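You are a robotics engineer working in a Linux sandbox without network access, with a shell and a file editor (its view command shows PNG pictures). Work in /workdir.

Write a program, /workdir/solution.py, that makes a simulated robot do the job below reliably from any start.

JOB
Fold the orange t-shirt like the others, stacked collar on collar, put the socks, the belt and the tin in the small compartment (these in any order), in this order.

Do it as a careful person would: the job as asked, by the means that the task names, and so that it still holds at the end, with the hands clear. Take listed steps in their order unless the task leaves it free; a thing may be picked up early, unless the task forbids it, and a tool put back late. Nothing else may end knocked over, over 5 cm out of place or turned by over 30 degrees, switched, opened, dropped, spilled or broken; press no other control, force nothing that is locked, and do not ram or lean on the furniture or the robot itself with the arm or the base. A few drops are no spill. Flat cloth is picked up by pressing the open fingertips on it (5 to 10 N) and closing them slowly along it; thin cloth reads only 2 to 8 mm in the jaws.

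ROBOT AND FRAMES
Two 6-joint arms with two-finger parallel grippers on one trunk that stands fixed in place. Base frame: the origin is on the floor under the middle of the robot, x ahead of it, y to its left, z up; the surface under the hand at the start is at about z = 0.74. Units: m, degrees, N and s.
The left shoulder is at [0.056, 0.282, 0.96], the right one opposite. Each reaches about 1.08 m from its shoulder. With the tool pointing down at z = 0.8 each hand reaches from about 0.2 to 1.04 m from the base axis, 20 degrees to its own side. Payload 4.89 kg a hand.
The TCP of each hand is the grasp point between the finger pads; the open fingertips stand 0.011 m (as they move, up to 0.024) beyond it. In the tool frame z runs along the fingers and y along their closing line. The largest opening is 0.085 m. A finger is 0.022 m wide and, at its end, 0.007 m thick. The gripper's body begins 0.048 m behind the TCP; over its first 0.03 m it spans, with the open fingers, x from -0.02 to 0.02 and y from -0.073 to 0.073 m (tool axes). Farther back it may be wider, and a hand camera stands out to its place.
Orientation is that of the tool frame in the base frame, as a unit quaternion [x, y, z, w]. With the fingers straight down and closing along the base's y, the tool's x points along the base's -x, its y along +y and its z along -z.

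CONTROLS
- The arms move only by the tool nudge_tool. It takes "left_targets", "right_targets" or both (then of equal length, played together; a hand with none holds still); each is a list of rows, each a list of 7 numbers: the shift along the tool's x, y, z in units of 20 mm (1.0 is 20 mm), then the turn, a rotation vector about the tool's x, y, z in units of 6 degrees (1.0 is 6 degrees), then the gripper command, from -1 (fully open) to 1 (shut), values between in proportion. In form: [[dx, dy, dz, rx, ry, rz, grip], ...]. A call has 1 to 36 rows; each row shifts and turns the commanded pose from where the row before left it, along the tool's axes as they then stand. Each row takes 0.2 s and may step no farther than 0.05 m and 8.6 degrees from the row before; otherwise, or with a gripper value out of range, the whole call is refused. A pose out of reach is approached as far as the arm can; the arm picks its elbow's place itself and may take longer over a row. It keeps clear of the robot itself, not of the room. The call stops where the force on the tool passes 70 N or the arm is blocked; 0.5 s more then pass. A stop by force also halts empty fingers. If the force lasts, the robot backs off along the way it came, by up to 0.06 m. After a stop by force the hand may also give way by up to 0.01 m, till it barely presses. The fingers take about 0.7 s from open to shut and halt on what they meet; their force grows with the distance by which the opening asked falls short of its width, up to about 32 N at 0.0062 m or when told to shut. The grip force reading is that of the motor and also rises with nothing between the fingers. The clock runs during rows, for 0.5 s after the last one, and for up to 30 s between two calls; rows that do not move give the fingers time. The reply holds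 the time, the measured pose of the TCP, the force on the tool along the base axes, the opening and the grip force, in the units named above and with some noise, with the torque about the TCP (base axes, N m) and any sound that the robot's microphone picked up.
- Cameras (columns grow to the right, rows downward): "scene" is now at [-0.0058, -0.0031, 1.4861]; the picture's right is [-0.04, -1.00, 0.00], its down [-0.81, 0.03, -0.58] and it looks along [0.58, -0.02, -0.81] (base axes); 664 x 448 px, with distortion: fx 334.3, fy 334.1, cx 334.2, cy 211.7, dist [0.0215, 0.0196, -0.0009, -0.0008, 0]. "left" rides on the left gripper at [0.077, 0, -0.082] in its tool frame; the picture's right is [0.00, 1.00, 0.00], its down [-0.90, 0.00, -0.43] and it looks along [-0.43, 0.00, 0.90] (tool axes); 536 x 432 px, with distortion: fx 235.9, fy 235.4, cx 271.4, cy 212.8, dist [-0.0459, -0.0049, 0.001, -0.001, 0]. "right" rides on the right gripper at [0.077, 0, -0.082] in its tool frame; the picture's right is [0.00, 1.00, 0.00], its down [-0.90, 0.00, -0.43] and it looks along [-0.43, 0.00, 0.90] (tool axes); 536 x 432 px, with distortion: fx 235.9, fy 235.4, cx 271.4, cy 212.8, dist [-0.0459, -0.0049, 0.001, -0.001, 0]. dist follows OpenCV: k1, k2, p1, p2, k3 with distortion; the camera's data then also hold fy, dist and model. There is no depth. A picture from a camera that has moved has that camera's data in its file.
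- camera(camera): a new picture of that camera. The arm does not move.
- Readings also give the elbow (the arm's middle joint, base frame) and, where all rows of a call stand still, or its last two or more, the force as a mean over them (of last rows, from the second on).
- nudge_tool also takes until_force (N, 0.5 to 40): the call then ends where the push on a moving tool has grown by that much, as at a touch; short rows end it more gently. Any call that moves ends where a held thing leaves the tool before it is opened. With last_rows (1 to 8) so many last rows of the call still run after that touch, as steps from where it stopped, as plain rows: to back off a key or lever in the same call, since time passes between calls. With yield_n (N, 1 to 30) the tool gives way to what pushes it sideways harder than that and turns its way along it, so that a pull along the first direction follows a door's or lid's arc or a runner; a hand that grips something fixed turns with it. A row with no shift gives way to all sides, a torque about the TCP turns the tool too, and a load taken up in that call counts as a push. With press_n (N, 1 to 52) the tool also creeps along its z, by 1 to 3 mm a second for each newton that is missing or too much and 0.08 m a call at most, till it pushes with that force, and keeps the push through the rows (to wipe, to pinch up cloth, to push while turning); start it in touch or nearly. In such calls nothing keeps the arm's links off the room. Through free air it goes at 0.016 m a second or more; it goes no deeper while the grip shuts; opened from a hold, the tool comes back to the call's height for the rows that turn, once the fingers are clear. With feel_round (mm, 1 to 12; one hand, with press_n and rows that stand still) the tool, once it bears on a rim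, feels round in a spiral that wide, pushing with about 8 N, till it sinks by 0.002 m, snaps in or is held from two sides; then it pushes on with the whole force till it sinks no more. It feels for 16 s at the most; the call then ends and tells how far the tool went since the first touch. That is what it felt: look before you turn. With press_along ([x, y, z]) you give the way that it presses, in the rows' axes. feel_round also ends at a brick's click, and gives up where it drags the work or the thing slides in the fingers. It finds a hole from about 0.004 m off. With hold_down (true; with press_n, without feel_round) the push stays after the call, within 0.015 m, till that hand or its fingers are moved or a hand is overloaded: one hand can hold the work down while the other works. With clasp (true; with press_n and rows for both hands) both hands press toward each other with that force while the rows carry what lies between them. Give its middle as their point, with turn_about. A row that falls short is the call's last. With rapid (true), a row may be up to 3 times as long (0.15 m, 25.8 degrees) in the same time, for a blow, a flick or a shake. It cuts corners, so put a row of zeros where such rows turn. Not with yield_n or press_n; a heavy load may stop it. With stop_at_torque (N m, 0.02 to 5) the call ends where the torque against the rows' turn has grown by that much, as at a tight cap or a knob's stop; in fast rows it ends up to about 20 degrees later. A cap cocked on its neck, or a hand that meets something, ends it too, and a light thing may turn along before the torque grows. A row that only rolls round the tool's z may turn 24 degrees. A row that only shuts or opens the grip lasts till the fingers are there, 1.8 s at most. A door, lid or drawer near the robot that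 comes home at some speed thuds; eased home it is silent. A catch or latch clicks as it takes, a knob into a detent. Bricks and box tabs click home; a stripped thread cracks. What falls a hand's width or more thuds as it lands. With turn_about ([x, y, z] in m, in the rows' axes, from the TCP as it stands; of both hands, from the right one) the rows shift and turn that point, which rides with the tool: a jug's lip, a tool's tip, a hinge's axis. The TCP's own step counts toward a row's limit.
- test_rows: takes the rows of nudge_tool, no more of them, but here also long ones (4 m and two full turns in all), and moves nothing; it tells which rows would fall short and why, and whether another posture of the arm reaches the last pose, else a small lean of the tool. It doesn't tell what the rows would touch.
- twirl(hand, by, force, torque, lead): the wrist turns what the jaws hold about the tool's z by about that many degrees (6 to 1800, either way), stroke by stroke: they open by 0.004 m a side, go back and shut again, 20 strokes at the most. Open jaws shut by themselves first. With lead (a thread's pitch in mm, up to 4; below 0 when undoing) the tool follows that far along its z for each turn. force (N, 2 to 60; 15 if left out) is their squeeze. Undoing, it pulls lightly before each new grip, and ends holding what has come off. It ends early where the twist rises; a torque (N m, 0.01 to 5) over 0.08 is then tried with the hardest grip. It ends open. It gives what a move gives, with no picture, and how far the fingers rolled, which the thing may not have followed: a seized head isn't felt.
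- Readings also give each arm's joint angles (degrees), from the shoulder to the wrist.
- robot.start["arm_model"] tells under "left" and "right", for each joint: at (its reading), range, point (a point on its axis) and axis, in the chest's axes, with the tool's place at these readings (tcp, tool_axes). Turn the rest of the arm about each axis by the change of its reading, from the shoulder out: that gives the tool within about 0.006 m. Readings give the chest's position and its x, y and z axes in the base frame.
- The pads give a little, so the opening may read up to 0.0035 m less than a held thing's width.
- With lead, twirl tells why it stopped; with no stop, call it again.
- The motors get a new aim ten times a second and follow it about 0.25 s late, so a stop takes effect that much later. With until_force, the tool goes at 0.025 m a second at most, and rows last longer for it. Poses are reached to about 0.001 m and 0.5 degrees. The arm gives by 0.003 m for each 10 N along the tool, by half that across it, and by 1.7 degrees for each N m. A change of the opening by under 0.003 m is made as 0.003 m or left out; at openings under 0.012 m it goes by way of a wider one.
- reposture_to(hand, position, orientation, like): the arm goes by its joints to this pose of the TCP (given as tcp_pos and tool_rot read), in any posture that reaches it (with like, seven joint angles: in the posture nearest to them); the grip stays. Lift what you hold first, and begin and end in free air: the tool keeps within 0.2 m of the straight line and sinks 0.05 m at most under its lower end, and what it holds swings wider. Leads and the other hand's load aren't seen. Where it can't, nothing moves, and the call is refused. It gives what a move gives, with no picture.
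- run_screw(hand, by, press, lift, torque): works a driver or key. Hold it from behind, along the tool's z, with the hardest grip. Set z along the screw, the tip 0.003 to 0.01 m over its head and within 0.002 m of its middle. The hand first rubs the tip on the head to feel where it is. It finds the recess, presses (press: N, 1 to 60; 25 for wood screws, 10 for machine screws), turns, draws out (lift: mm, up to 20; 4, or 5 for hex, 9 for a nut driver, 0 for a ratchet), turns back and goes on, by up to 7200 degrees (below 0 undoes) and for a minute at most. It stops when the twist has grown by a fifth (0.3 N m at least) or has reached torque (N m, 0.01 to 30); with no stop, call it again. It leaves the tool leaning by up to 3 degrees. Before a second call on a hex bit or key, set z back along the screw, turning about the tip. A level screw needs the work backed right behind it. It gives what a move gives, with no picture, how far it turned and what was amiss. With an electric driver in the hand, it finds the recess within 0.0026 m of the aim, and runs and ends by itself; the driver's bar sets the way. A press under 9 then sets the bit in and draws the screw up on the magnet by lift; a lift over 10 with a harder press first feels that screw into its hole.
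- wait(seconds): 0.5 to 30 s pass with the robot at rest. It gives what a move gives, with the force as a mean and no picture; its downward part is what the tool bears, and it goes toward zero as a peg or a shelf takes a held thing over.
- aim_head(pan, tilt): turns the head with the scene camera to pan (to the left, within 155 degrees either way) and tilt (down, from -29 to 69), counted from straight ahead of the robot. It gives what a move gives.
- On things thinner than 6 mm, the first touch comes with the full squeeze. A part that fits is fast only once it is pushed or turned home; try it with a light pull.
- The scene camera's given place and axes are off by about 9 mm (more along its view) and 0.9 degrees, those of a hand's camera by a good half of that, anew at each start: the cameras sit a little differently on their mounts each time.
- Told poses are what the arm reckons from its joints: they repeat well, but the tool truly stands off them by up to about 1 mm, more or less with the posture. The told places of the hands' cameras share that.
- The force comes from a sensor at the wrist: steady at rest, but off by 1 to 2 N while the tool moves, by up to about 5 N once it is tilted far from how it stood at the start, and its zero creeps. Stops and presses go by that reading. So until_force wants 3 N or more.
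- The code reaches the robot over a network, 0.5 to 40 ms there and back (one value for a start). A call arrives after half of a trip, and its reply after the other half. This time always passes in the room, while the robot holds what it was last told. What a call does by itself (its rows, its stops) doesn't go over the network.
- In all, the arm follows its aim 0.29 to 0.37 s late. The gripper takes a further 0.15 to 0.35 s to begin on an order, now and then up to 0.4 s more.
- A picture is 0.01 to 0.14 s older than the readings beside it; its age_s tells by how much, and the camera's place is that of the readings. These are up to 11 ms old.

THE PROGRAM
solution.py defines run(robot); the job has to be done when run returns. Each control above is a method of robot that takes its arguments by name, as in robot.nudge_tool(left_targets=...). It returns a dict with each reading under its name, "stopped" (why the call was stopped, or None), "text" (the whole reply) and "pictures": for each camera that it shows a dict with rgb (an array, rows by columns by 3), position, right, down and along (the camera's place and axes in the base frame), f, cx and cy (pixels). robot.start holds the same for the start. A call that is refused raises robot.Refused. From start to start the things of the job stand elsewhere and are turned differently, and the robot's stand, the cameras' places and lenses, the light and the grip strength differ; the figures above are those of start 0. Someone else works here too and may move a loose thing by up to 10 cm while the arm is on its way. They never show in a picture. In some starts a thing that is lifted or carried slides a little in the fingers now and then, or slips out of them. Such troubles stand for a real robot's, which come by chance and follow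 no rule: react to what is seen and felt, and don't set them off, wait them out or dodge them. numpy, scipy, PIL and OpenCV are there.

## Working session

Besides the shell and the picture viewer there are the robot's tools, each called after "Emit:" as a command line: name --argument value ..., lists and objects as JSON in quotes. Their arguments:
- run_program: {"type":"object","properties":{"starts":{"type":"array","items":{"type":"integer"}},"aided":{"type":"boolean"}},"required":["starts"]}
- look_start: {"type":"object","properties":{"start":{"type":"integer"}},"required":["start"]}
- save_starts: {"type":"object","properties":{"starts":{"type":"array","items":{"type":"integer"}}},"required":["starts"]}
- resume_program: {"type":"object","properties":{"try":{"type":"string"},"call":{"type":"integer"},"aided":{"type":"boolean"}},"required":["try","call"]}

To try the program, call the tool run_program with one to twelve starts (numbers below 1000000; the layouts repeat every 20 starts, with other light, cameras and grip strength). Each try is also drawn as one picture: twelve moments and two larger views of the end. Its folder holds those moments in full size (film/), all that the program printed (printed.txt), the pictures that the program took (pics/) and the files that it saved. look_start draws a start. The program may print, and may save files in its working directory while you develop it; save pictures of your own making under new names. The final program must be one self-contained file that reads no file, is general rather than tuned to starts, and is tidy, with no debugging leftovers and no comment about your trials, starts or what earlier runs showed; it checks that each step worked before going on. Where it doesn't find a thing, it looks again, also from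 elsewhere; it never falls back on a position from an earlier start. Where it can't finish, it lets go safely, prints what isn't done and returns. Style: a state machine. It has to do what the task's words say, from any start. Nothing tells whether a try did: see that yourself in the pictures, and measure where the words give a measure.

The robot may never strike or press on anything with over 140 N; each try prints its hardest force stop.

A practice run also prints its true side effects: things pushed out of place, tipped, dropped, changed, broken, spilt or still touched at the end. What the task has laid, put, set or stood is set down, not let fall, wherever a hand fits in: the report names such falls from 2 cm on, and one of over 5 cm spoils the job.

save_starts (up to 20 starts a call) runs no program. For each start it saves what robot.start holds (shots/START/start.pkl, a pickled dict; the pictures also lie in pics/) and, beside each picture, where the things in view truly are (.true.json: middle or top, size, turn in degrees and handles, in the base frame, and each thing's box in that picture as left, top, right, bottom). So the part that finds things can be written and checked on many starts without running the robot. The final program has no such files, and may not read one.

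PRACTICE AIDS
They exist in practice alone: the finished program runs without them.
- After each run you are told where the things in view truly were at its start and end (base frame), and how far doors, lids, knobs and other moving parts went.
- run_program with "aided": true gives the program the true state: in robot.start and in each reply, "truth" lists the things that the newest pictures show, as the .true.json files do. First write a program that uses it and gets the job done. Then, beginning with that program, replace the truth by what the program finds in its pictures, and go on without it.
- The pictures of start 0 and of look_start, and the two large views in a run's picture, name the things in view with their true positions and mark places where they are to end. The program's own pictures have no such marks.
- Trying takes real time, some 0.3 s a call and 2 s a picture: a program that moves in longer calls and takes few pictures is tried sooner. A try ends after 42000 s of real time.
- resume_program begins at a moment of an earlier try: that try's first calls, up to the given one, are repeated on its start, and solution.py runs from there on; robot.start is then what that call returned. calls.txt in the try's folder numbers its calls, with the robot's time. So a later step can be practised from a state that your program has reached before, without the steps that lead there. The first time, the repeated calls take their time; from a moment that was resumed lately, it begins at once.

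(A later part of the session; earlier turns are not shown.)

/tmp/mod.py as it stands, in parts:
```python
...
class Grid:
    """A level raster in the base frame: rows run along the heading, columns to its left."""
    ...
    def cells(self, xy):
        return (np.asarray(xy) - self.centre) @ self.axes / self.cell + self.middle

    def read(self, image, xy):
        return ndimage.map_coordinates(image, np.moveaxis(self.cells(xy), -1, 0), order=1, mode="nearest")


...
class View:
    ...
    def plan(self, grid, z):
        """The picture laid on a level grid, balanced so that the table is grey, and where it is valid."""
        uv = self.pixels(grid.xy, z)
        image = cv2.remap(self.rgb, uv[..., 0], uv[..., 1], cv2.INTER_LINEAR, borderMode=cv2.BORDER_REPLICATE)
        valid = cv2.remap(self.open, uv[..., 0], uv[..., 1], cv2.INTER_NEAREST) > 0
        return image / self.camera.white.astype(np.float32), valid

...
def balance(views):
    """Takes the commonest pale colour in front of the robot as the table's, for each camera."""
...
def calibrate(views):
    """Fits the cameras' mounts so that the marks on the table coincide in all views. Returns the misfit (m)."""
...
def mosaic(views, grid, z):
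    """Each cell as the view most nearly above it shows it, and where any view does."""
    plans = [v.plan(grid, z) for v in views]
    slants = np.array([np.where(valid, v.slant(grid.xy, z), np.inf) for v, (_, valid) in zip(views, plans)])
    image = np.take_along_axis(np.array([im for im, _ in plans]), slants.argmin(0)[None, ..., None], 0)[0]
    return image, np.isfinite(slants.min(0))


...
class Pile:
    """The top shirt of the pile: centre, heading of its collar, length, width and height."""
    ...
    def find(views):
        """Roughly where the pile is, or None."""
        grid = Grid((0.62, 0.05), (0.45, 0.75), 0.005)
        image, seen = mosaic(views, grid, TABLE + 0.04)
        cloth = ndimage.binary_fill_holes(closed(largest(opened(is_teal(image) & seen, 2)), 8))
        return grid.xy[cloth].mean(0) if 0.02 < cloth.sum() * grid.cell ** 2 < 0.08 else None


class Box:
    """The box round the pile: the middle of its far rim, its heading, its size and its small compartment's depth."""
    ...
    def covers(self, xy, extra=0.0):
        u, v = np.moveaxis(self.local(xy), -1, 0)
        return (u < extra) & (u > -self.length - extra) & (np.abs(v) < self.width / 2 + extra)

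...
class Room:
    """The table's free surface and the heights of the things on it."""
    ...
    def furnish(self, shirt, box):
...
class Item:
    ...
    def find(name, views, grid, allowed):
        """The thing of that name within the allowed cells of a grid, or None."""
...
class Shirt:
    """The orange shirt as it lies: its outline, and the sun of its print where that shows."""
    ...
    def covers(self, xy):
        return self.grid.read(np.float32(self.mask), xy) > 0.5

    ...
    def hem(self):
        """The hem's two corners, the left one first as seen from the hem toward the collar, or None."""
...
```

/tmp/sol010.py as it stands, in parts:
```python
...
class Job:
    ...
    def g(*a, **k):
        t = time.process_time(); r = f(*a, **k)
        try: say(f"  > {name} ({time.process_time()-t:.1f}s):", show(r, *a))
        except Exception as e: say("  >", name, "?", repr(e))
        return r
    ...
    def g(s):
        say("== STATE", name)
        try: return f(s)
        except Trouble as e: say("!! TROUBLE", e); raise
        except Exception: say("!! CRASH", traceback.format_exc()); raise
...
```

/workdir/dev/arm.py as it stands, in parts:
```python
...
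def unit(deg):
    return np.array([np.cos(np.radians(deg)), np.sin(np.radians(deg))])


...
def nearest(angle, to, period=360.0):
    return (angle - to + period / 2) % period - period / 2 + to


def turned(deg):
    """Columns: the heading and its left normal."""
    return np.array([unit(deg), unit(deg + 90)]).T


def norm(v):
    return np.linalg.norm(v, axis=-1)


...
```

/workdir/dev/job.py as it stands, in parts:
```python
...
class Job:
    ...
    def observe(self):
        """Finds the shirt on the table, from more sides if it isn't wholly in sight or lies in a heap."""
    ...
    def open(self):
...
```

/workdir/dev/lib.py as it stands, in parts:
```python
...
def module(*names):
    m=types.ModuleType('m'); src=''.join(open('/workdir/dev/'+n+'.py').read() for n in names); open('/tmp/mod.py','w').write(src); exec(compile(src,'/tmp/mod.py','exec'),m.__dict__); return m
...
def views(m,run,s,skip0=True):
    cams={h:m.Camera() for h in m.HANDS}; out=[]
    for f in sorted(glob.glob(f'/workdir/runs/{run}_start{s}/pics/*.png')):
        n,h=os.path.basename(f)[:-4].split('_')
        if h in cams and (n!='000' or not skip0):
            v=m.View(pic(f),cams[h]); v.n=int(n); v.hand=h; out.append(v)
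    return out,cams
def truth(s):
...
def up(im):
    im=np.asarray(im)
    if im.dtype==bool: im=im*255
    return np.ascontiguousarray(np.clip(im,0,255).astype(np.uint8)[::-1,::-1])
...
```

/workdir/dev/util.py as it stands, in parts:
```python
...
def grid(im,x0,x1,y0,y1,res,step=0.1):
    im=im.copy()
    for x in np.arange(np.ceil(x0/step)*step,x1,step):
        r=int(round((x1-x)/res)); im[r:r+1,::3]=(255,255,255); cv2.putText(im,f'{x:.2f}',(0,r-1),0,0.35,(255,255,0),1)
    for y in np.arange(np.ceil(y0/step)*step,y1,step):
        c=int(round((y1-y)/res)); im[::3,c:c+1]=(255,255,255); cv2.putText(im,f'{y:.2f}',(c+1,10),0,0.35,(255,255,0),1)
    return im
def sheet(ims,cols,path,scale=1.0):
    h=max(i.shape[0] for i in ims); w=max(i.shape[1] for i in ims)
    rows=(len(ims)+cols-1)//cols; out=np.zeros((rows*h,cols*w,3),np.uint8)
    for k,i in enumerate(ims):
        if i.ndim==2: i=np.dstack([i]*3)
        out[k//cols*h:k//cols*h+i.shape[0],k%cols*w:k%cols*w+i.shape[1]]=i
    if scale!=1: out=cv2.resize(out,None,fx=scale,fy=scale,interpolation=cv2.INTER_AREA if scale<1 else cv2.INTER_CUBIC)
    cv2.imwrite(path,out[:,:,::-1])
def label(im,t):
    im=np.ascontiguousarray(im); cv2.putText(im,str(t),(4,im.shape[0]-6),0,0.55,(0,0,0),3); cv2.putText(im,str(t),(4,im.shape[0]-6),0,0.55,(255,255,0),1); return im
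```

Emit:
run_program --starts '[100,101,102,103,104,105,106,107,108,109,110,111]'

```text
start 100: the program ran to its end; ended at 201 s after 116 calls; force stops 0; side effects: none; picture: runs/015_start100/film.png
truly, at the start (base frame, m): orange t-shirt middle [0.434, -0.057, 0.774], its own corners (two of the hem, then the upper outer ends) [[0.354, -0.064, 0.742], [0.426, -0.053, 0.741], [0.483, -0.154, 0.741], [0.379, 0.019, 0.741]], the middle of its top edge [0.521, -0.08, 0.748], 19% lying open; socks middle [0.668, 0.226, 0.759], turned -63.0 degrees; small compartment top [0.546, 0.36, 0.744], turned -83.0 degrees; belt middle [0.702, 0.16, 0.756], turned -63.0 degrees; tin middle [0.735, 0.094, 0.754], turned -63.0 degrees; pressing basket middle [0.685, -0.382, 0.79], turned 19.0 degrees; extras tray middle [0.702, 0.16, 0.744], turned -63.0 degrees; gift box middle [0.411, 0.345, 0.758], turned -83.0 degrees; folded t-shirt middle [0.374, 0.34, 0.775], turned -83.0 degrees; folded t-shirt middle [0.377, 0.345, 0.754], turned -84.0 degrees
truly, at the end (base frame, m): orange t-shirt middle [0.357, 0.339, 0.8], its own corners (two of the hem, then the upper outer ends) [[0.437, 0.386, 0.791], [0.433, 0.278, 0.798], [0.407, 0.371, 0.811], [0.384, 0.357, 0.805]], the middle of its top edge [0.464, 0.352, 0.787], 27% lying open; socks middle [0.545, 0.36, 0.759], turned 6.0 degrees; small compartment top [0.546, 0.36, 0.744], turned -83.0 degrees; belt middle [0.553, 0.287, 0.756], turned -51.0 degrees; tin middle [0.539, 0.432, 0.754], turned -63.0 degrees; folded t-shirt middle [0.374, 0.34, 0.775], turned -83.0 degrees; gift box middle [0.411, 0.345, 0.758], turned -83.0 degrees; folded t-shirt middle [0.378, 0.345, 0.754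], turned -84.0 degrees; pressing basket middle [0.685, -0.382, 0.79], turned 19.0 degrees; extras tray middle [0.702, 0.16, 0.744], turned -63.0 degrees
Done.

start 101: the program ran to its end; ended at 211 s after 116 calls; force stops 0; side effects: none; picture: runs/015_start101/film.png
truly, at the start (base frame, m): orange t-shirt middle [0.576, 0.026, 0.774], its own corners (two of the hem, then the upper outer ends) [[0.656, 0.034, 0.742], [0.584, 0.022, 0.741], [0.527, 0.123, 0.741], [0.631, -0.05, 0.741]], the middle of its top edge [0.489, 0.05, 0.748], 20% lying open; socks middle [0.84, 0.276, 0.759], turned 93.0 degrees; small compartment top [0.701, 0.279, 0.744], turned -102.0 degrees; belt middle [0.836, 0.35, 0.756], turned 93.0 degrees; tin middle [0.833, 0.424, 0.754], turned 93.0 degrees; folded t-shirt middle [0.531, 0.314, 0.775], turned -101.0 degrees; gift box middle [0.569, 0.307, 0.758], turned -102.0 degrees; folded t-shirt middle [0.532, 0.308, 0.754], turned -102.0 degrees; extras tray middle [0.836, 0.35, 0.744], turned 93.0 degrees
truly, at the end (base frame, m): orange t-shirt middle [0.514, 0.316, 0.801], its own corners (two of the hem, then the upper outer ends) [[0.619, 0.355, 0.792], [0.57, 0.251, 0.802], [0.57, 0.34, 0.803], [0.563, 0.315, 0.806]], the middle of its top edge [0.622, 0.294, 0.787], 27% lying open; socks middle [0.703, 0.278, 0.759], turned 170.0 degrees; small compartment top [0.701, 0.279, 0.744], turned -102.0 degrees; belt middle [0.72, 0.35, 0.756], turned 112.0 degrees; tin middle [0.689, 0.207, 0.754], turned 94.0 degrees; folded t-shirt middle [0.531, 0.314, 0.775], turned -101.0 degrees; folded t-shirt middle [0.532, 0.308, 0.754], turned -102.0 degrees; gift box middle [0.569, 0.307, 0.758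], turned -102.0 degrees
Done.

start 102: the program ran to its end; ended at 262 s after 138 calls; force stops 0; side effects: none; picture: runs/015_start102/film.png
truly, at the start (base frame, m): orange t-shirt middle [0.584, -0.057, 0.774], its own corners (two of the hem, then the upper outer ends) [[0.504, -0.065, 0.742], [0.576, -0.053, 0.741], [0.633, -0.154, 0.741], [0.529, 0.019, 0.741]], the middle of its top edge [0.671, -0.08, 0.748], 19% lying open; socks middle [0.835, 0.117, 0.759], turned 87.0 degrees; small compartment top [0.712, 0.336, 0.744], turned -80.0 degrees; belt middle [0.838, 0.191, 0.756], turned 87.0 degrees; tin middle [0.842, 0.264, 0.754], turned 87.0 degrees; folded t-shirt middle [0.541, 0.304, 0.775], turned -79.0 degrees; pressing basket middle [0.695, -0.357, 0.79], turned 16.0 degrees; gift box middle [0.579, 0.312, 0.758], turned -80.0 degrees; folded t-shirt middle [0.545, 0.311, 0.754], turned -80.0 degrees; extras tray middle [0.838, 0.191, 0.744], turned 87.0 degrees
truly, at the end (base frame, m): orange t-shirt middle [0.53, 0.303, 0.799], its own corners (two of the hem, then the upper outer ends) [[0.613, 0.361, 0.79], [0.612, 0.275, 0.799], [0.583, 0.342, 0.808], [0.549, 0.354, 0.808]], the middle of its top edge [0.636, 0.33, 0.787], 27% lying open; socks middle [0.714, 0.337, 0.759], turned 10.0 degrees; small compartment top [0.712, 0.336, 0.744], turned -80.0 degrees; belt middle [0.728, 0.267, 0.756], turned 59.0 degrees; tin middle [0.7, 0.408, 0.754], turned 92.0 degrees; folded t-shirt middle [0.541, 0.304, 0.775], turned -79.0 degrees; folded t-shirt middle [0.545, 0.311, 0.754], turned -80.0 degrees; gift box middle [0.579, 0.312, 0.758], turned -80.0 degrees; pressing basket middle [0.695, -0.357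, 0.79], turned 16.0 degrees
Done.

start 103: the program ran to its end; ended at 197 s after 116 calls; force stops 0; side effects: none; picture: runs/015_start103/film.png
truly, at the start (base frame, m): orange t-shirt middle [0.434, -0.057, 0.774], its own corners (two of the hem, then the upper outer ends) [[0.354, -0.064, 0.742], [0.426, -0.053, 0.741], [0.483, -0.154, 0.741], [0.379, 0.019, 0.741]], the middle of its top edge [0.521, -0.08, 0.748], 19% lying open; socks middle [0.683, 0.214, 0.759], turned 84.0 degrees; small compartment top [0.559, 0.38, 0.744], turned -81.0 degrees; belt middle [0.69, 0.288, 0.756], turned 84.0 degrees; tin middle [0.698, 0.361, 0.754], turned 84.0 degrees; extras tray middle [0.69, 0.288, 0.744], turned 84.0 degrees; folded t-shirt middle [0.388, 0.353, 0.775], turned -81.0 degrees; gift box middle [0.425, 0.36, 0.758], turned -81.0 degrees; folded t-shirt middle [0.391, 0.36, 0.754], turned -82.0 degrees; pressing basket middle [0.728, -0.361, 0.79], turned -12.0 degrees
truly, at the end (base frame, m): orange t-shirt middle [0.371, 0.35, 0.799], its own corners (two of the hem, then the upper outer ends) [[0.451, 0.404, 0.794], [0.465, 0.313, 0.79], [0.423, 0.4, 0.803], [0.39, 0.362, 0.808]], the middle of its top edge [0.481, 0.37, 0.787], 28% lying open; socks middle [0.561, 0.382, 0.759], turned 9.0 degrees; small compartment top [0.559, 0.38, 0.744], turned -81.0 degrees; belt middle [0.551, 0.452, 0.756], turned 60.0 degrees; tin middle [0.572, 0.31, 0.754], turned 85.0 degrees; folded t-shirt middle [0.388, 0.353, 0.775], turned -81.0 degrees; folded t-shirt middle [0.391, 0.36, 0.754], turned -82.0 degrees; gift box middle [0.425, 0.36, 0.758], turned -81.0 degrees; extras tray middle [0.69, 0.288, 0.744], turned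 84.0 degrees; pressing basket middle [0.728, -0.361, 0.79], turned -12.0 degrees
truly, parts that move: tagging gun trigger slides from 0 (shut) to 14 (open) mm: -0 at the start, -0 to -0 on the way, -0 at the end
Done.

start 104: the program ran to its end; ended at 201 s after 116 calls; force stops 0; side effects: none; picture: runs/015_start104/film.png
truly, at the start (base frame, m): orange t-shirt middle [0.526, -0.024, 0.774], its own corners (two of the hem, then the upper outer ends) [[0.606, -0.016, 0.742], [0.534, -0.028, 0.741], [0.477, 0.073, 0.741], [0.581, -0.1, 0.741]], the middle of its top edge [0.439, 0.0, 0.748], 20% lying open; socks middle [0.798, 0.436, 0.759], turned -97.0 degrees; small compartment top [0.641, 0.336, 0.744], turned -85.0 degrees; belt middle [0.789, 0.363, 0.756], turned -97.0 degrees; tin middle [0.779, 0.289, 0.754], turned -97.0 degrees; pressing basket middle [0.732, -0.31, 0.79], turned 0.0 degrees; extras tray middle [0.789, 0.363, 0.744], turned -97.0 degrees; gift box middle [0.506, 0.324, 0.758], turned -85.0 degrees; folded t-shirt middle [0.468, 0.32, 0.775], turned -85.0 degrees; folded t-shirt middle [0.472, 0.324, 0.754], turned -86.0 degrees
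truly, at the end (base frame, m): orange t-shirt middle [0.449, 0.32, 0.801], its own corners (two of the hem, then the upper outer ends) [[0.532, 0.363, 0.79], [0.536, 0.284, 0.791], [0.516, 0.346, 0.804], [0.487, 0.344, 0.809]], the middle of its top edge [0.557, 0.328, 0.787], 26% lying open; socks middle [0.64, 0.336, 0.759], turned -175.0 degrees; small compartment top [0.641, 0.336, 0.744], turned -85.0 degrees; belt middle [0.646, 0.265, 0.756], turned -115.0 degrees; tin middle [0.636, 0.409, 0.754], turned -95.0 degrees; folded t-shirt middle [0.468, 0.32, 0.775], turned -85.0 degrees; folded t-shirt middle [0.472, 0.324, 0.754], turned -86.0 degrees; gift box middle [0.506, 0.324, 0.758], turned -85.0 degrees; pressing basket middle [0.732, -0.31, 0.79], turned 0.0 degrees
Done.

start 105: the program ran to its end; ended at 210 s after 116 calls; force stops 0; side effects: none; picture: runs/015_start105/film.png
truly, at the start (base frame, m): orange t-shirt middle [0.584, -0.106, 0.774], its own corners (two of the hem, then the upper outer ends) [[0.504, -0.114, 0.742], [0.576, -0.103, 0.741], [0.633, -0.204, 0.741], [0.529, -0.03, 0.741]], the middle of its top edge [0.671, -0.13, 0.748], 19% lying open; socks middle [0.806, 0.251, 0.759], turned -87.0 degrees; small compartment top [0.695, 0.284, 0.744], turned -88.0 degrees; belt middle [0.81, 0.177, 0.756], turned -87.0 degrees; tin middle [0.814, 0.104, 0.754], turned -87.0 degrees; folded t-shirt middle [0.522, 0.275, 0.775], turned -87.0 degrees; folded t-shirt middle [0.526, 0.278, 0.754], turned -88.0 degrees; gift box middle [0.56, 0.278, 0.758], turned -88.0 degrees; pressing basket middle [0.786, -0.447, 0.79], turned 29.0 degrees; extras tray middle [0.81, 0.177, 0.744], turned -87.0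 degrees
truly, at the end (base frame, m): orange t-shirt middle [0.501, 0.276, 0.8], its own corners (two of the hem, then the upper outer ends) [[0.582, 0.303, 0.791], [0.57, 0.237, 0.802], [0.56, 0.318, 0.803], [0.534, 0.281, 0.809]], the middle of its top edge [0.615, 0.288, 0.787], 28% lying open; socks middle [0.696, 0.283, 0.759], turned 3.0 degrees; small compartment top [0.695, 0.284, 0.744], turned -88.0 degrees; belt middle [0.691, 0.355, 0.756], turned -49.0 degrees; tin middle [0.698, 0.21, 0.754], turned -84.0 degrees; folded t-shirt middle [0.522, 0.275, 0.775], turned -87.0 degrees; folded t-shirt middle [0.526, 0.278, 0.754], turned -88.0 degrees; gift box middle [0.56, 0.278, 0.758], turned -88.0 degrees
Done.

start 106: the program ran to its end; ended at 207 s after 116 calls; force stops 0; side effects: none; picture: runs/015_start106/film.png
truly, at the start (base frame, m): orange t-shirt middle [0.434, -0.007, 0.774], its own corners (two of the hem, then the upper outer ends) [[0.354, -0.014, 0.742], [0.426, -0.003, 0.741], [0.483, -0.104, 0.741], [0.379, 0.069, 0.741]], the middle of its top edge [0.521, -0.03, 0.748], 19% lying open; socks middle [0.671, 0.373, 0.759], turned -85.0 degrees; small compartment top [0.562, 0.308, 0.744], turned -91.0 degrees; belt middle [0.678, 0.299, 0.756], turned -85.0 degrees; tin middle [0.683, 0.225, 0.754], turned -85.0 degrees; extras tray middle [0.677, 0.299, 0.744], turned -85.0 degrees; gift box middle [0.427, 0.31, 0.758], turned -91.0 degrees; pressing basket middle [0.679, -0.334, 0.79], turned 23.0 degrees; folded t-shirt middle [0.389, 0.31, 0.775], turned -90.0 degrees; folded t-shirt middle [0.391, 0.31, 0.754], turned -91.0 degrees
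truly, at the end (base frame, m): orange t-shirt middle [0.376, 0.31, 0.8], its own corners (two of the hem, then the upper outer ends) [[0.47, 0.351, 0.789], [0.46, 0.264, 0.794], [0.443, 0.338, 0.808], [0.393, 0.343, 0.807]], the middle of its top edge [0.487, 0.307, 0.787], 27% lying open; socks middle [0.562, 0.307, 0.759], turned 1.0 degrees; small compartment top [0.562, 0.308, 0.744], turned -91.0 degrees; belt middle [0.562, 0.377, 0.756], turned -52.0 degrees; tin middle [0.562, 0.235, 0.754], turned -92.0 degrees; folded t-shirt middle [0.389, 0.31, 0.775], turned -90.0 degrees; folded t-shirt middle [0.391, 0.31, 0.754], turned -91.0 degrees; gift box middle [0.427, 0.31, 0.758], turned -91.0 degrees; pressing basket middle [0.679, -0.334, 0.79], turned 23.0 degrees; extras tray middle [0.677, 0.299, 0.744], turned -85.0 degrees
Done.

start 107: the program ran to its end; ended at 215 s after 129 calls; force stops 0; side effects: none; picture: runs/015_start107/film.png
truly, at the start (base frame, m): orange t-shirt middle [0.426, -0.124, 0.774], its own corners (two of the hem, then the upper outer ends) [[0.506, -0.116, 0.742], [0.434, -0.128, 0.741], [0.377, -0.027, 0.741], [0.48, -0.2, 0.741]], the middle of its top edge [0.338, -0.1, 0.748], 20% lying open; socks middle [0.664, 0.166, 0.759], turned 85.0 degrees; small compartment top [0.547, 0.206, 0.744], turned -93.0 degrees; belt middle [0.67, 0.24, 0.756], turned 85.0 degrees; tin middle [0.677, 0.313, 0.754], turned 85.0 degrees; folded t-shirt middle [0.374, 0.214, 0.775], turned -92.0 degrees; gift box middle [0.412, 0.213, 0.758], turned -93.0 degrees; folded t-shirt middle [0.376, 0.212, 0.754], turned -93.0 degrees; extras tray middle [0.671, 0.24, 0.744], turned 85.0 degrees; pressing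 basket middle [0.661, -0.495, 0.79], turned -10.0 degrees
truly, at the end (base frame, m): orange t-shirt middle [0.36, 0.215, 0.8], its own corners (two of the hem, then the upper outer ends) [[0.431, 0.23, 0.799], [0.442, 0.169, 0.797], [0.41, 0.256, 0.802], [0.386, 0.239, 0.802]], the middle of its top edge [0.472, 0.213, 0.787], 26% lying open; socks middle [0.545, 0.2, 0.762], turned 11.0 degrees; small compartment top [0.547, 0.206, 0.744], turned -93.0 degrees; belt middle [0.552, 0.275, 0.756], turned 120.0 degrees; tin middle [0.545, 0.131, 0.754], turned 86.0 degrees; folded t-shirt middle [0.374, 0.214, 0.775], turned -92.0 degrees; gift box middle [0.412, 0.213, 0.758], turned -93.0 degrees; folded t-shirt middle [0.376, 0.212, 0.754], turned -93.0 degrees; extras tray middle [0.671, 0.24, 0.744], turned 85.0 degrees; pressing basket middle [0.661, -0.495, 0.79], turned -10.0 degrees
Done.

start 108: the program ran to its end; ended at 262 s after 143 calls; force stops 0; side effects: none; picture: runs/015_start108/film.png
truly, at the start (base frame, m): orange t-shirt middle [0.484, -0.057, 0.774], its own corners (two of the hem, then the upper outer ends) [[0.404, -0.064, 0.742], [0.476, -0.053, 0.741], [0.533, -0.154, 0.741], [0.429, 0.019, 0.741]], the middle of its top edge [0.571, -0.08, 0.748], 19% lying open; socks middle [0.751, 0.28, 0.759], turned -91.0 degrees; small compartment top [0.593, 0.31, 0.744], turned -95.0 degrees; belt middle [0.75, 0.206, 0.756], turned -91.0 degrees; tin middle [0.748, 0.132, 0.754], turned -91.0 degrees; folded t-shirt middle [0.42, 0.323, 0.775], turned -94.0 degrees; gift box middle [0.458, 0.321, 0.758], turned -95.0 degrees; folded t-shirt middle [0.421, 0.32, 0.754], turned -95.0 degrees; pressing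 basket middle [0.708, -0.455, 0.79], turned -5.0 degrees; extras tray middle [0.75, 0.206, 0.744], turned -91.0 degrees
truly, at the end (base frame, m): orange t-shirt middle [0.404, 0.324, 0.799], its own corners (two of the hem, then the upper outer ends) [[0.494, 0.354, 0.803], [0.48, 0.282, 0.792], [0.473, 0.351, 0.803], [0.434, 0.303, 0.803]], the middle of its top edge [0.52, 0.319, 0.787], 28% lying open; socks middle [0.594, 0.311, 0.759], turned -5.0 degrees; small compartment top [0.593, 0.31, 0.744], turned -95.0 degrees; belt middle [0.586, 0.24, 0.756], turned -125.0 degrees; tin middle [0.6, 0.383, 0.754], turned -96.0 degrees; folded t-shirt middle [0.42, 0.323, 0.775], turned -94.0 degrees; folded t-shirt middle [0.422, 0.32, 0.754], turned -95.0 degrees; gift box middle [0.458, 0.321, 0.758], turned -95.0 degrees; pressing basket middle [0.708, -0.455, 0.79], turned -5.0 degrees
Done.

start 109: the program ran to its end; ended at 763 s after 378 calls; force stops 0; side effects: none; picture: runs/015_start109/film.png
truly, at the start (base frame, m): orange t-shirt middle [0.426, -0.024, 0.774], its own corners (two of the hem, then the upper outer ends) [[0.506, -0.016, 0.742], [0.434, -0.028, 0.741], [0.377, 0.073, 0.741], [0.481, -0.1, 0.741]], the middle of its top edge [0.339, 0.0, 0.748], 20% lying open; socks middle [0.673, 0.376, 0.759], turned -91.0 degrees; small compartment top [0.547, 0.284, 0.744], turned -87.0 degrees; belt middle [0.672, 0.302, 0.756], turned -91.0 degrees; tin middle [0.671, 0.228, 0.754], turned -91.0 degrees; extras tray middle [0.672, 0.302, 0.744], turned -91.0 degrees; pressing basket middle [0.675, -0.31, 0.79], turned -26.0 degrees; gift box middle [0.412, 0.278, 0.758], turned -87.0 degrees; folded t-shirt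 middle [0.374, 0.275, 0.775], turned -87.0 degrees; folded t-shirt middle [0.378, 0.278, 0.754], turned -88.0 degrees
truly, at the end (base frame, m): orange t-shirt middle [0.349, -0.067, 0.742], its own corners (two of the hem, then the upper outer ends) [[0.214, -0.279, 0.755], [0.471, -0.276, 0.741], [0.528, 0.024, 0.755], [0.187, 0.057, 0.684]], the middle of its top edge [0.362, 0.128, 0.742], 88% lying open; socks middle [0.654, 0.375, 0.759], turned -91.0 degrees; small compartment top [0.542, 0.285, 0.744], turned -87.0 degrees; belt middle [0.65, 0.309, 0.756], turned -82.0 degrees; tin middle [0.672, 0.274, 0.754], turned -107.0 degrees; folded t-shirt middle [0.369, 0.276, 0.775], turned -87.0 degrees; gift box middle [0.407, 0.279, 0.758], turned -87.0 degrees; folded t-shirt middle [0.374, 0.279, 0.754], turned -88.0 degrees; pressing basket middle [0.675, -0.31, 0.79], turned -26.0 degrees; extras tray middle [0.653, 0.314, 0.744], turned -88.0 degrees
Giving up at SPREAD: it took too many tries.
Not done: the shirt does not lie neatly folded on the pile; not in the small compartment: the socks; not in the small compartment: the belt; not in the small compartment: the tin.

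start 110: the program ran to its end; ended at 300 s after 149 calls; force stops 0; side effects: none; picture: runs/015_start110/film.png
truly, at the start (base frame, m): orange t-shirt middle [0.434, 0.093, 0.774], its own corners (two of the hem, then the upper outer ends) [[0.354, 0.086, 0.742], [0.426, 0.097, 0.741], [0.483, -0.004, 0.741], [0.379, 0.169, 0.741]], the middle of its top edge [0.522, 0.07, 0.748], 19% lying open; socks middle [0.737, 0.274, 0.759], turned -180.0 degrees; small compartment top [0.55, 0.526, 0.744], turned -82.0 degrees; belt middle [0.663, 0.273, 0.756], turned -180.0 degrees; tin middle [0.589, 0.273, 0.754], turned -180.0 degrees; pressing basket middle [0.575, -0.264, 0.79], turned 17.0 degrees; gift box middle [0.416, 0.506, 0.758], turned -82.0 degrees; extras tray middle [0.663, 0.273, 0.744], turned -180.0 degrees; folded t-shirt middle [0.378, 0.5, 0.775], turned -81.0 degrees; folded t-shirt middle [0.382, 0.507, 0.754], turned -82.0 degrees
truly, at the end (base frame, m): orange t-shirt middle [0.368, 0.487, 0.807], its own corners (two of the hem, then the upper outer ends) [[0.436, 0.543, 0.789], [0.446, 0.47, 0.79], [0.425, 0.45, 0.82], [0.424, 0.497, 0.825]], the middle of its top edge [0.474, 0.499, 0.787], 24% lying open; socks middle [0.552, 0.528, 0.759], turned -171.0 degrees; small compartment top [0.55, 0.526, 0.744], turned -82.0 degrees; belt middle [0.561, 0.457, 0.756], turned -177.0 degrees; tin middle [0.54, 0.6, 0.754], turned -175.0 degrees; pressing basket middle [0.575, -0.264, 0.79], turned 17.0 degrees; folded t-shirt middle [0.378, 0.5, 0.775], turned -81.0 degrees; folded t-shirt middle [0.382, 0.507, 0.754], turned -82.0 degrees; gift box middle [0.416, 0.506, 0.758], turned -82.0 degrees;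 extras tray middle [0.663, 0.273, 0.744], turned -180.0 degrees
truly, parts that move: tagging gun trigger slides from 0 (shut) to 14 (open) mm: -0 at the start, -0 to -0 on the way, -0 at the end
Done.

start 111: the program ran to its end; ended at 255 s after 138 calls; force stops 0; side effects: none; picture: runs/015_start111/film.png
truly, at the start (base frame, m): orange t-shirt middle [0.584, -0.057, 0.774], its own corners (two of the hem, then the upper outer ends) [[0.504, -0.065, 0.742], [0.576, -0.053, 0.741], [0.633, -0.154, 0.741], [0.529, 0.019, 0.741]], the middle of its top edge [0.671, -0.08, 0.748], 19% lying open; socks middle [0.85, 0.373, 0.759], turned -104.0 degrees; small compartment top [0.706, 0.284, 0.744], turned -92.0 degrees; belt middle [0.834, 0.301, 0.756], turned -104.0 degrees; tin middle [0.816, 0.229, 0.754], turned -104.0 degrees; folded t-shirt middle [0.532, 0.288, 0.775], turned -91.0 degrees; gift box middle [0.57, 0.288, 0.758], turned -92.0 degrees; folded t-shirt middle [0.534, 0.288, 0.754], turned -92.0 degrees; pressing basket middle [0.801, -0.391, 0.79], turned -12.0 degrees; extras tray middle [0.833, 0.301, 0.744], turned -104.0 degrees
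truly, at the end (base frame, m): orange t-shirt middle [0.516, 0.291, 0.798], its own corners (two of the hem, then the upper outer ends) [[0.607, 0.328, 0.792], [0.604, 0.24, 0.792], [0.575, 0.326, 0.804], [0.539, 0.329, 0.809]], the middle of its top edge [0.627, 0.291, 0.787], 28% lying open; socks middle [0.707, 0.284, 0.759], turned 178.0 degrees; small compartment top [0.706, 0.284, 0.744], turned -92.0 degrees; belt middle [0.709, 0.357, 0.756], turned -130.0 degrees; tin middle [0.707, 0.212, 0.754], turned -107.0 degrees; folded t-shirt middle [0.532, 0.288, 0.775], turned -91.0 degrees; folded t-shirt middle [0.534, 0.288, 0.754], turned -92.0 degrees; gift box middle [0.57, 0.288, 0.758], turned -92.0 degrees
Done.
```

```bash
cd /workdir/dev
cat > v4.py <<'E'
"""v4.py run starts: final packets from a run without log (two last side views of check_stack)"""
from lib import *
m=module('arm','eye','things','cloth')
def allviews(run,s):
    V,c=views(m,run,s); V=[v for v in V]; m.balance(V[:8]); m.calibrate(V[:9]); return V
def stackviews(V,p):
    c=np.array(p['centre'][:2]); out=[]
    for v in V[9:]:
        pl,ax=v.told
        if v.hand=='left' and m.norm(pl[:2]-c)<0.15 and abs(ax[0]@np.r_[m.unit(m.nearest(p['yaw']+90,0,180)),0])>0.95 and abs(pl[2]-1.1555)<0.004: out.append(v)
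    return out[-2:]
if __name__=='__main__':
    run=sys.argv[1]; ims=[]; half=0.16
    for s in sys.argv[2:]:
        V=allviews(run,s); p=truth(int(s))['folded t-shirt']; W=stackviews(V,p)
        if len(W)<2: print(s,'no stack views'); continue
        yaw=m.nearest(p['yaw']+90,0,180); g=m.Grid(p['centre'],(half,half),half/160,yaw); im,_=m.mosaic(W,g,0.80)
        im=np.uint8(np.clip(im,0,255)); a=np.int32(g.middle-np.array([0.1145,0.0945])/g.cell); b=np.int32(g.middle+np.array([0.1145,0.0945])/g.cell); cv2.rectangle(im,tuple(a[::-1].tolist()),tuple(b[::-1].tolist()),(0,0,255),1)
        room=m.Room(V[:9]); sh=m.Shirt(W,np.array(p['centre'][:2]),room,lambda xy:m.norm(xy-p['centre'][:2])<0.2,0.796,0.25)
        r=(sh.ring-p['centre'][:2])@m.turned(yaw); size=np.array([0.229,0.189])
        print(s,'back,right | front,left | size',np.int32(np.round(1000*np.array([r.min(0)+size/2,r.max(0)-size/2,np.ptp(r,axis=0)-size]))).tolist(),'sun',sh.sun is not None and np.int32(1000*(sh.sun-p['centre'][:2])@m.turned(yaw)))
        ims.append(label(up(im),s))
    sheet(ims,4,'/tmp/a.png')
E
python3 v4.py 015 100 101 102 103 104 105 106 107 108 110 111
```

```text
100 back,right | front,left | size [[-14, -7], [-10, 6], [4, 13]] sun [-28   4]
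101 back,right | front,left | size [[-13, -10], [-10, 12], [2, 21]] sun [-27  -2]
102 back,right | front,left | size [[-7, -2], [1, 5], [9, 7]] sun [-20   7]
103 back,right | front,left | size [[-15, -8], [-4, 5], [11, 13]] sun [-30   0]
104 back,right | front,left | size [[-13, 4], [-13, 7], [0, 3]] sun [-31   4]
105 back,right | front,left | size [[-17, -6], [-10, 8], [7, 14]] sun [-32   3]
106 back,right | front,left | size [[-6, -5], [-1, 0], [6, 5]] sun [-21   0]
107 back,right | front,left | size [[-6, 2], [-1, -4], [6, -6]] sun [-22   4]
108 back,right | front,left | size [[-12, -5], [0, 8], [12, 14]] sun [-26   2]
110 back,right | front,left | size [[-2, 10], [-6, -13], [-5, -22]] sun [-20  -5]
111 back,right | front,left | size [[-12, -8], [-6, 5], [5, 13]] sun [-23   2]
```

View /tmp/a.png

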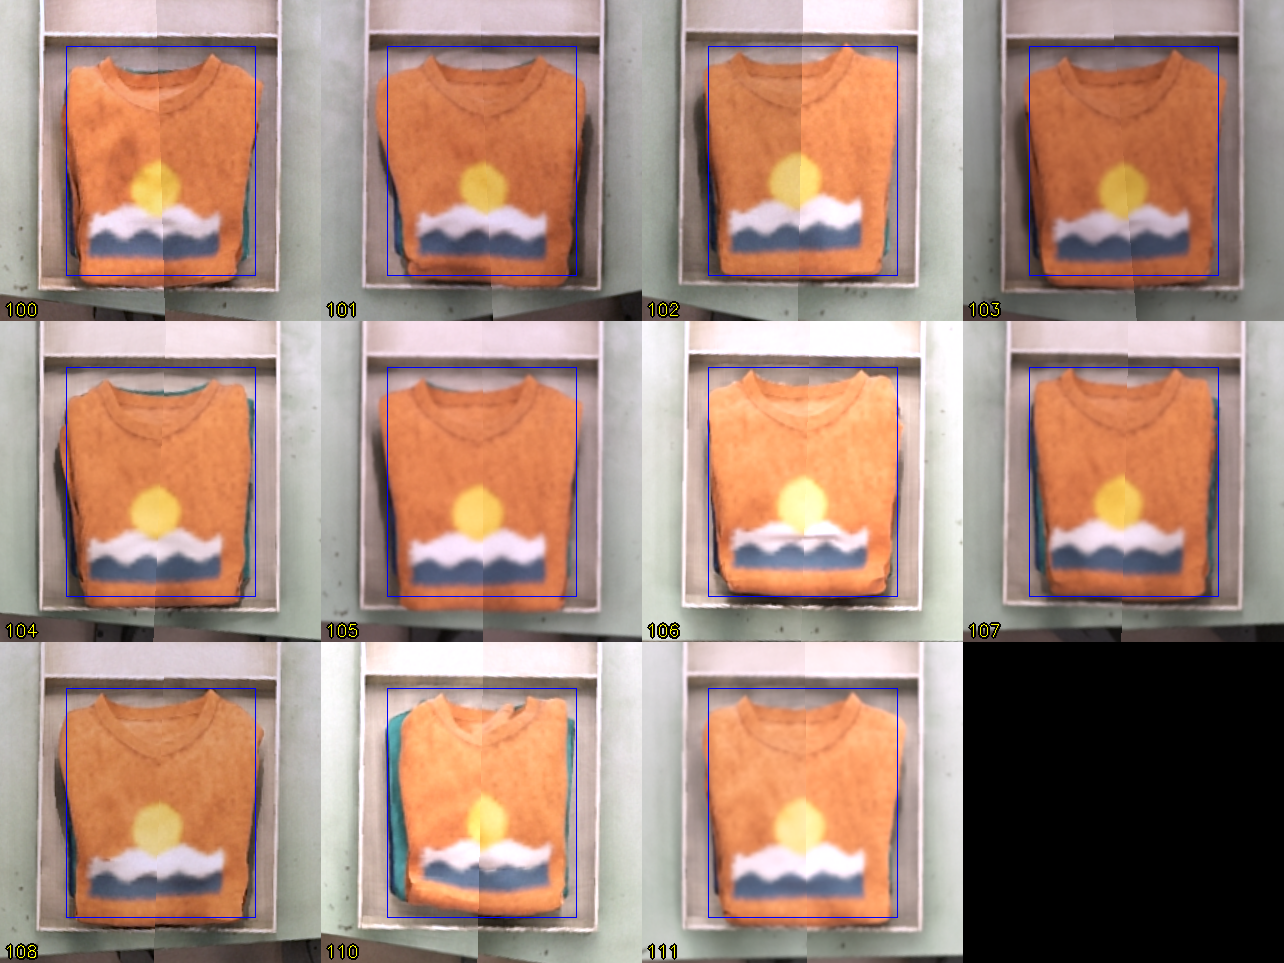

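View /workdir/runs/015_start109/film.png

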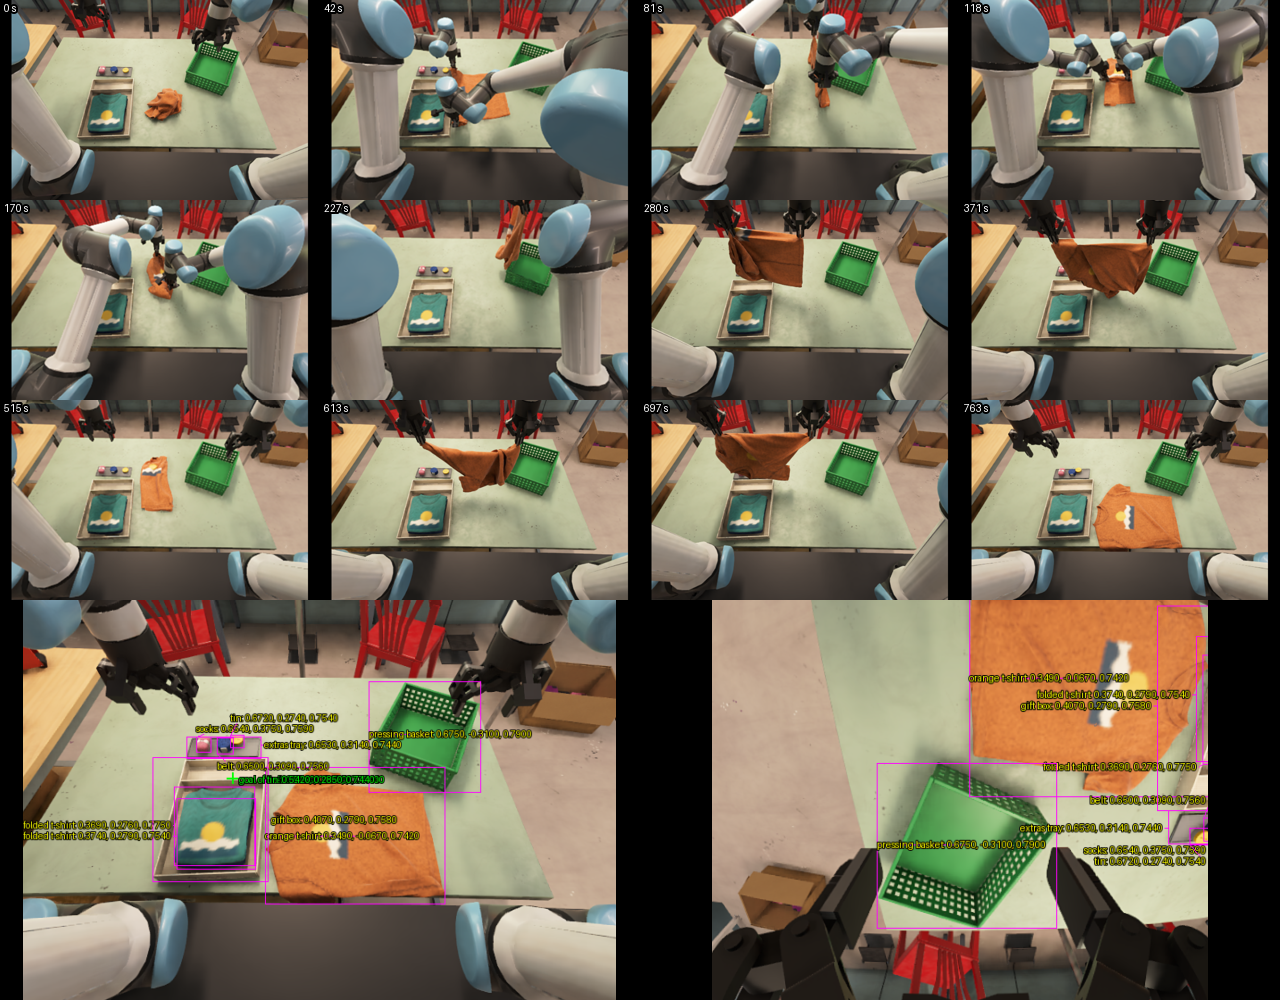

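```bash
cd /workdir/dev; cat > v5.py <<'E'
"""v5.py run half start[:from-to]...: plan views of each observe() of a run without log"""
from v4 import *
def observes(V):
    out=[]
    for a,b in zip(V[9:],V[10:]):
        if a.hand=='left' and b.hand=='right' and b.n==a.n+1 and a.told[0][2]>1.12 and abs(a.told[1][0][0])>0.9: out.append([a,b])
    return out
def world(V):
    W=V[:9]; pile=m.Pile(W,m.Pile.find(W[:8])); room=m.Room(W); box=m.Box(W,pile)
    on=lambda xy:(room.grid.read(room.edge,xy)>-0.02)&~box.covers(xy)
    sh=m.Shirt(W,m.Shirt.find(W,on),room,on); room.furnish(sh,box); return pile,room,box,on
if __name__=='__main__':
    run,half=sys.argv[1],float(sys.argv[2]); ims=[]
    for a in sys.argv[3:]:
        s,_,rng=a.partition(':'); V=allviews(run,s); pile,room,box,on=world(V); O=observes(V)
        T=[l.split() for l in open(f'/workdir/runs/{run}_start{s}/calls.txt')]
        lo,hi=map(int,rng.split('-')) if rng else (0,99)
        for k,W in list(enumerate(O))[lo:hi]:
            c=m.Shirt.find(W,on)
            if c is None: continue
            sh=m.Shirt(W,c,room,on); g=m.Grid(c,(half,half),half/125); im,_=m.mosaic(W,g,0.743); im=np.uint8(np.clip(im,0,255))
            if sh.found:
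                cv2.polylines(im,[np.int32(g.cells(sh.ring)[:,::-1])],True,(0,0,255)); h=sh.hem()
                for p in ([] if h is None else h): cv2.circle(im,tuple(np.int32(g.cells(p))[::-1].tolist()),3,(255,0,255),-1)
            ims.append(label(up(im),f"{s}:{k} n{W[0].n} {T[min(len(T)-1,W[0].n-2)][1]}s"))
    sheet(ims,5,'/tmp/a.png')
E
python3 v5.py 015 0.3 109:0-20
```

```text
(no output)
```

View /tmp/a.png

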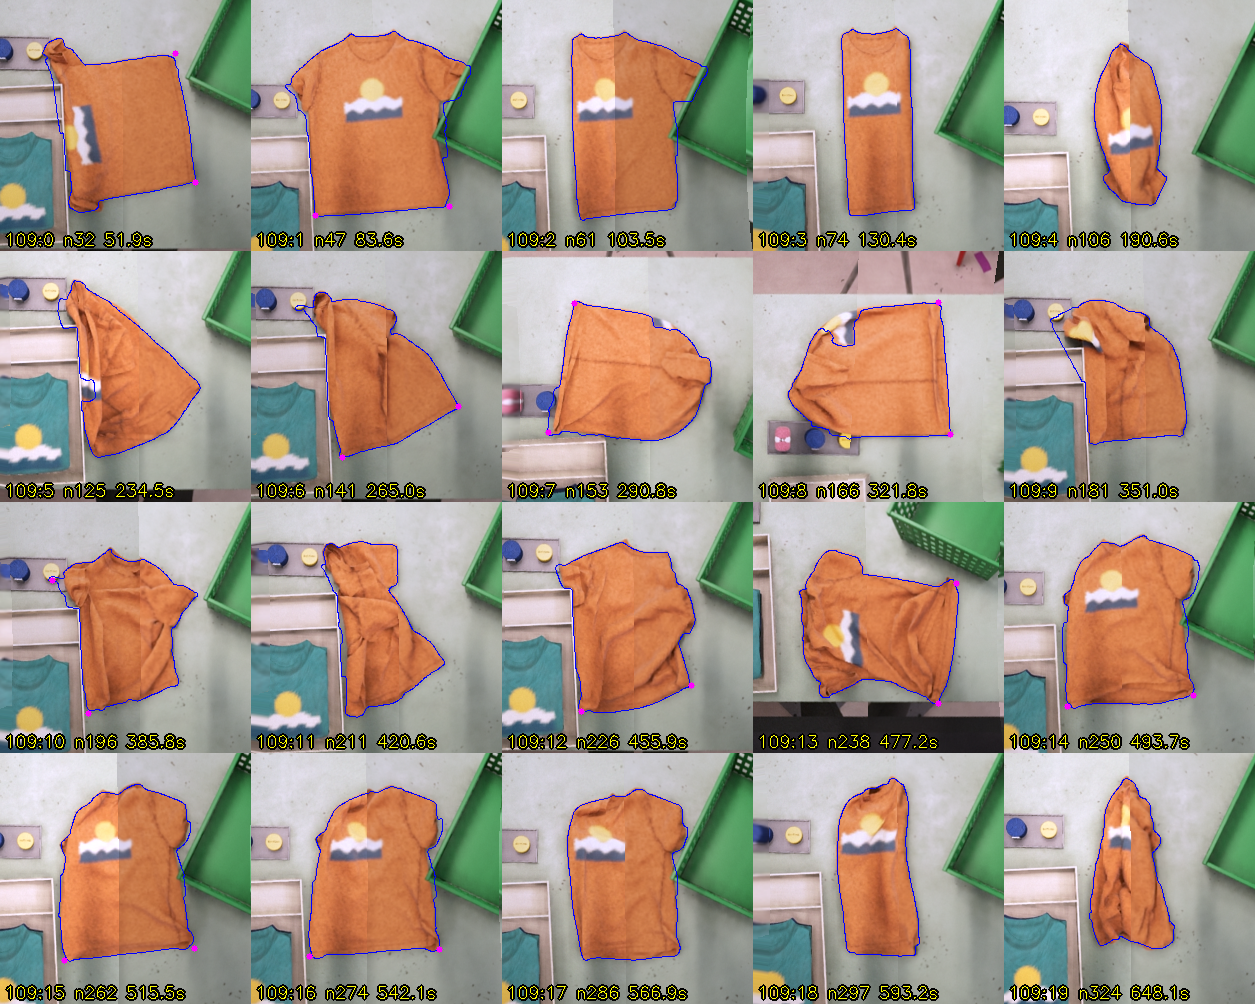

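```bash
cd /workdir/dev; cat > t30.py <<'E'
from v5 import *
ims=[]
for s,lo,hi in (('109',74,106),('110',0,200)):
    V=allviews('015',s); pile,room,box,on=world(V); p=truth(int(s))['folded t-shirt']
    W=stackviews([v for v in V if v.n<hi],p); print([v.n for v in W], pile.centre,pile.yaw,pile.length,pile.width,pile.top)
    g=m.Grid(pile.centre,(0.17,0.17),0.001,pile.yaw)
    pk=m.Shirt(W,pile.centre,room,lambda xy:box.covers(xy,0.06),pile.top+0.01,0.25); rim=(pk.ring-pile.centre)@m.turned(pile.yaw); size=np.array([pile.length,pile.width])
    print(np.ravel([rim.min(0)+size/2,rim.max(0)-size/2,np.ptp(rim,axis=0)-size]))
    for v in W:
        im=np.uint8(np.clip(v.plan(g,pile.top+0.01)[0],0,255)); cv2.polylines(im,[np.int32(g.cells(pk.ring)[:,::-1])],True,(0,0,255)); ims.append(label(up(im),s))
sheet(ims,4,'/tmp/b.png')
E
python3 t30.py; python3 v5.py 015 0.3 110 102 108 111
```

```text
[94, 96] [0.369 0.275] 3.478697488766926 0.22395752940762195 0.18822441805923013 0.788
[-0.009 -0.013 -0.001  0.018  0.008  0.031]
[133, 135] [0.375 0.501] 10.174883368316188 0.2263490738767019 0.19031214786032324 0.788
[ 0.001  0.007 -0.002 -0.015 -0.003 -0.022]
```

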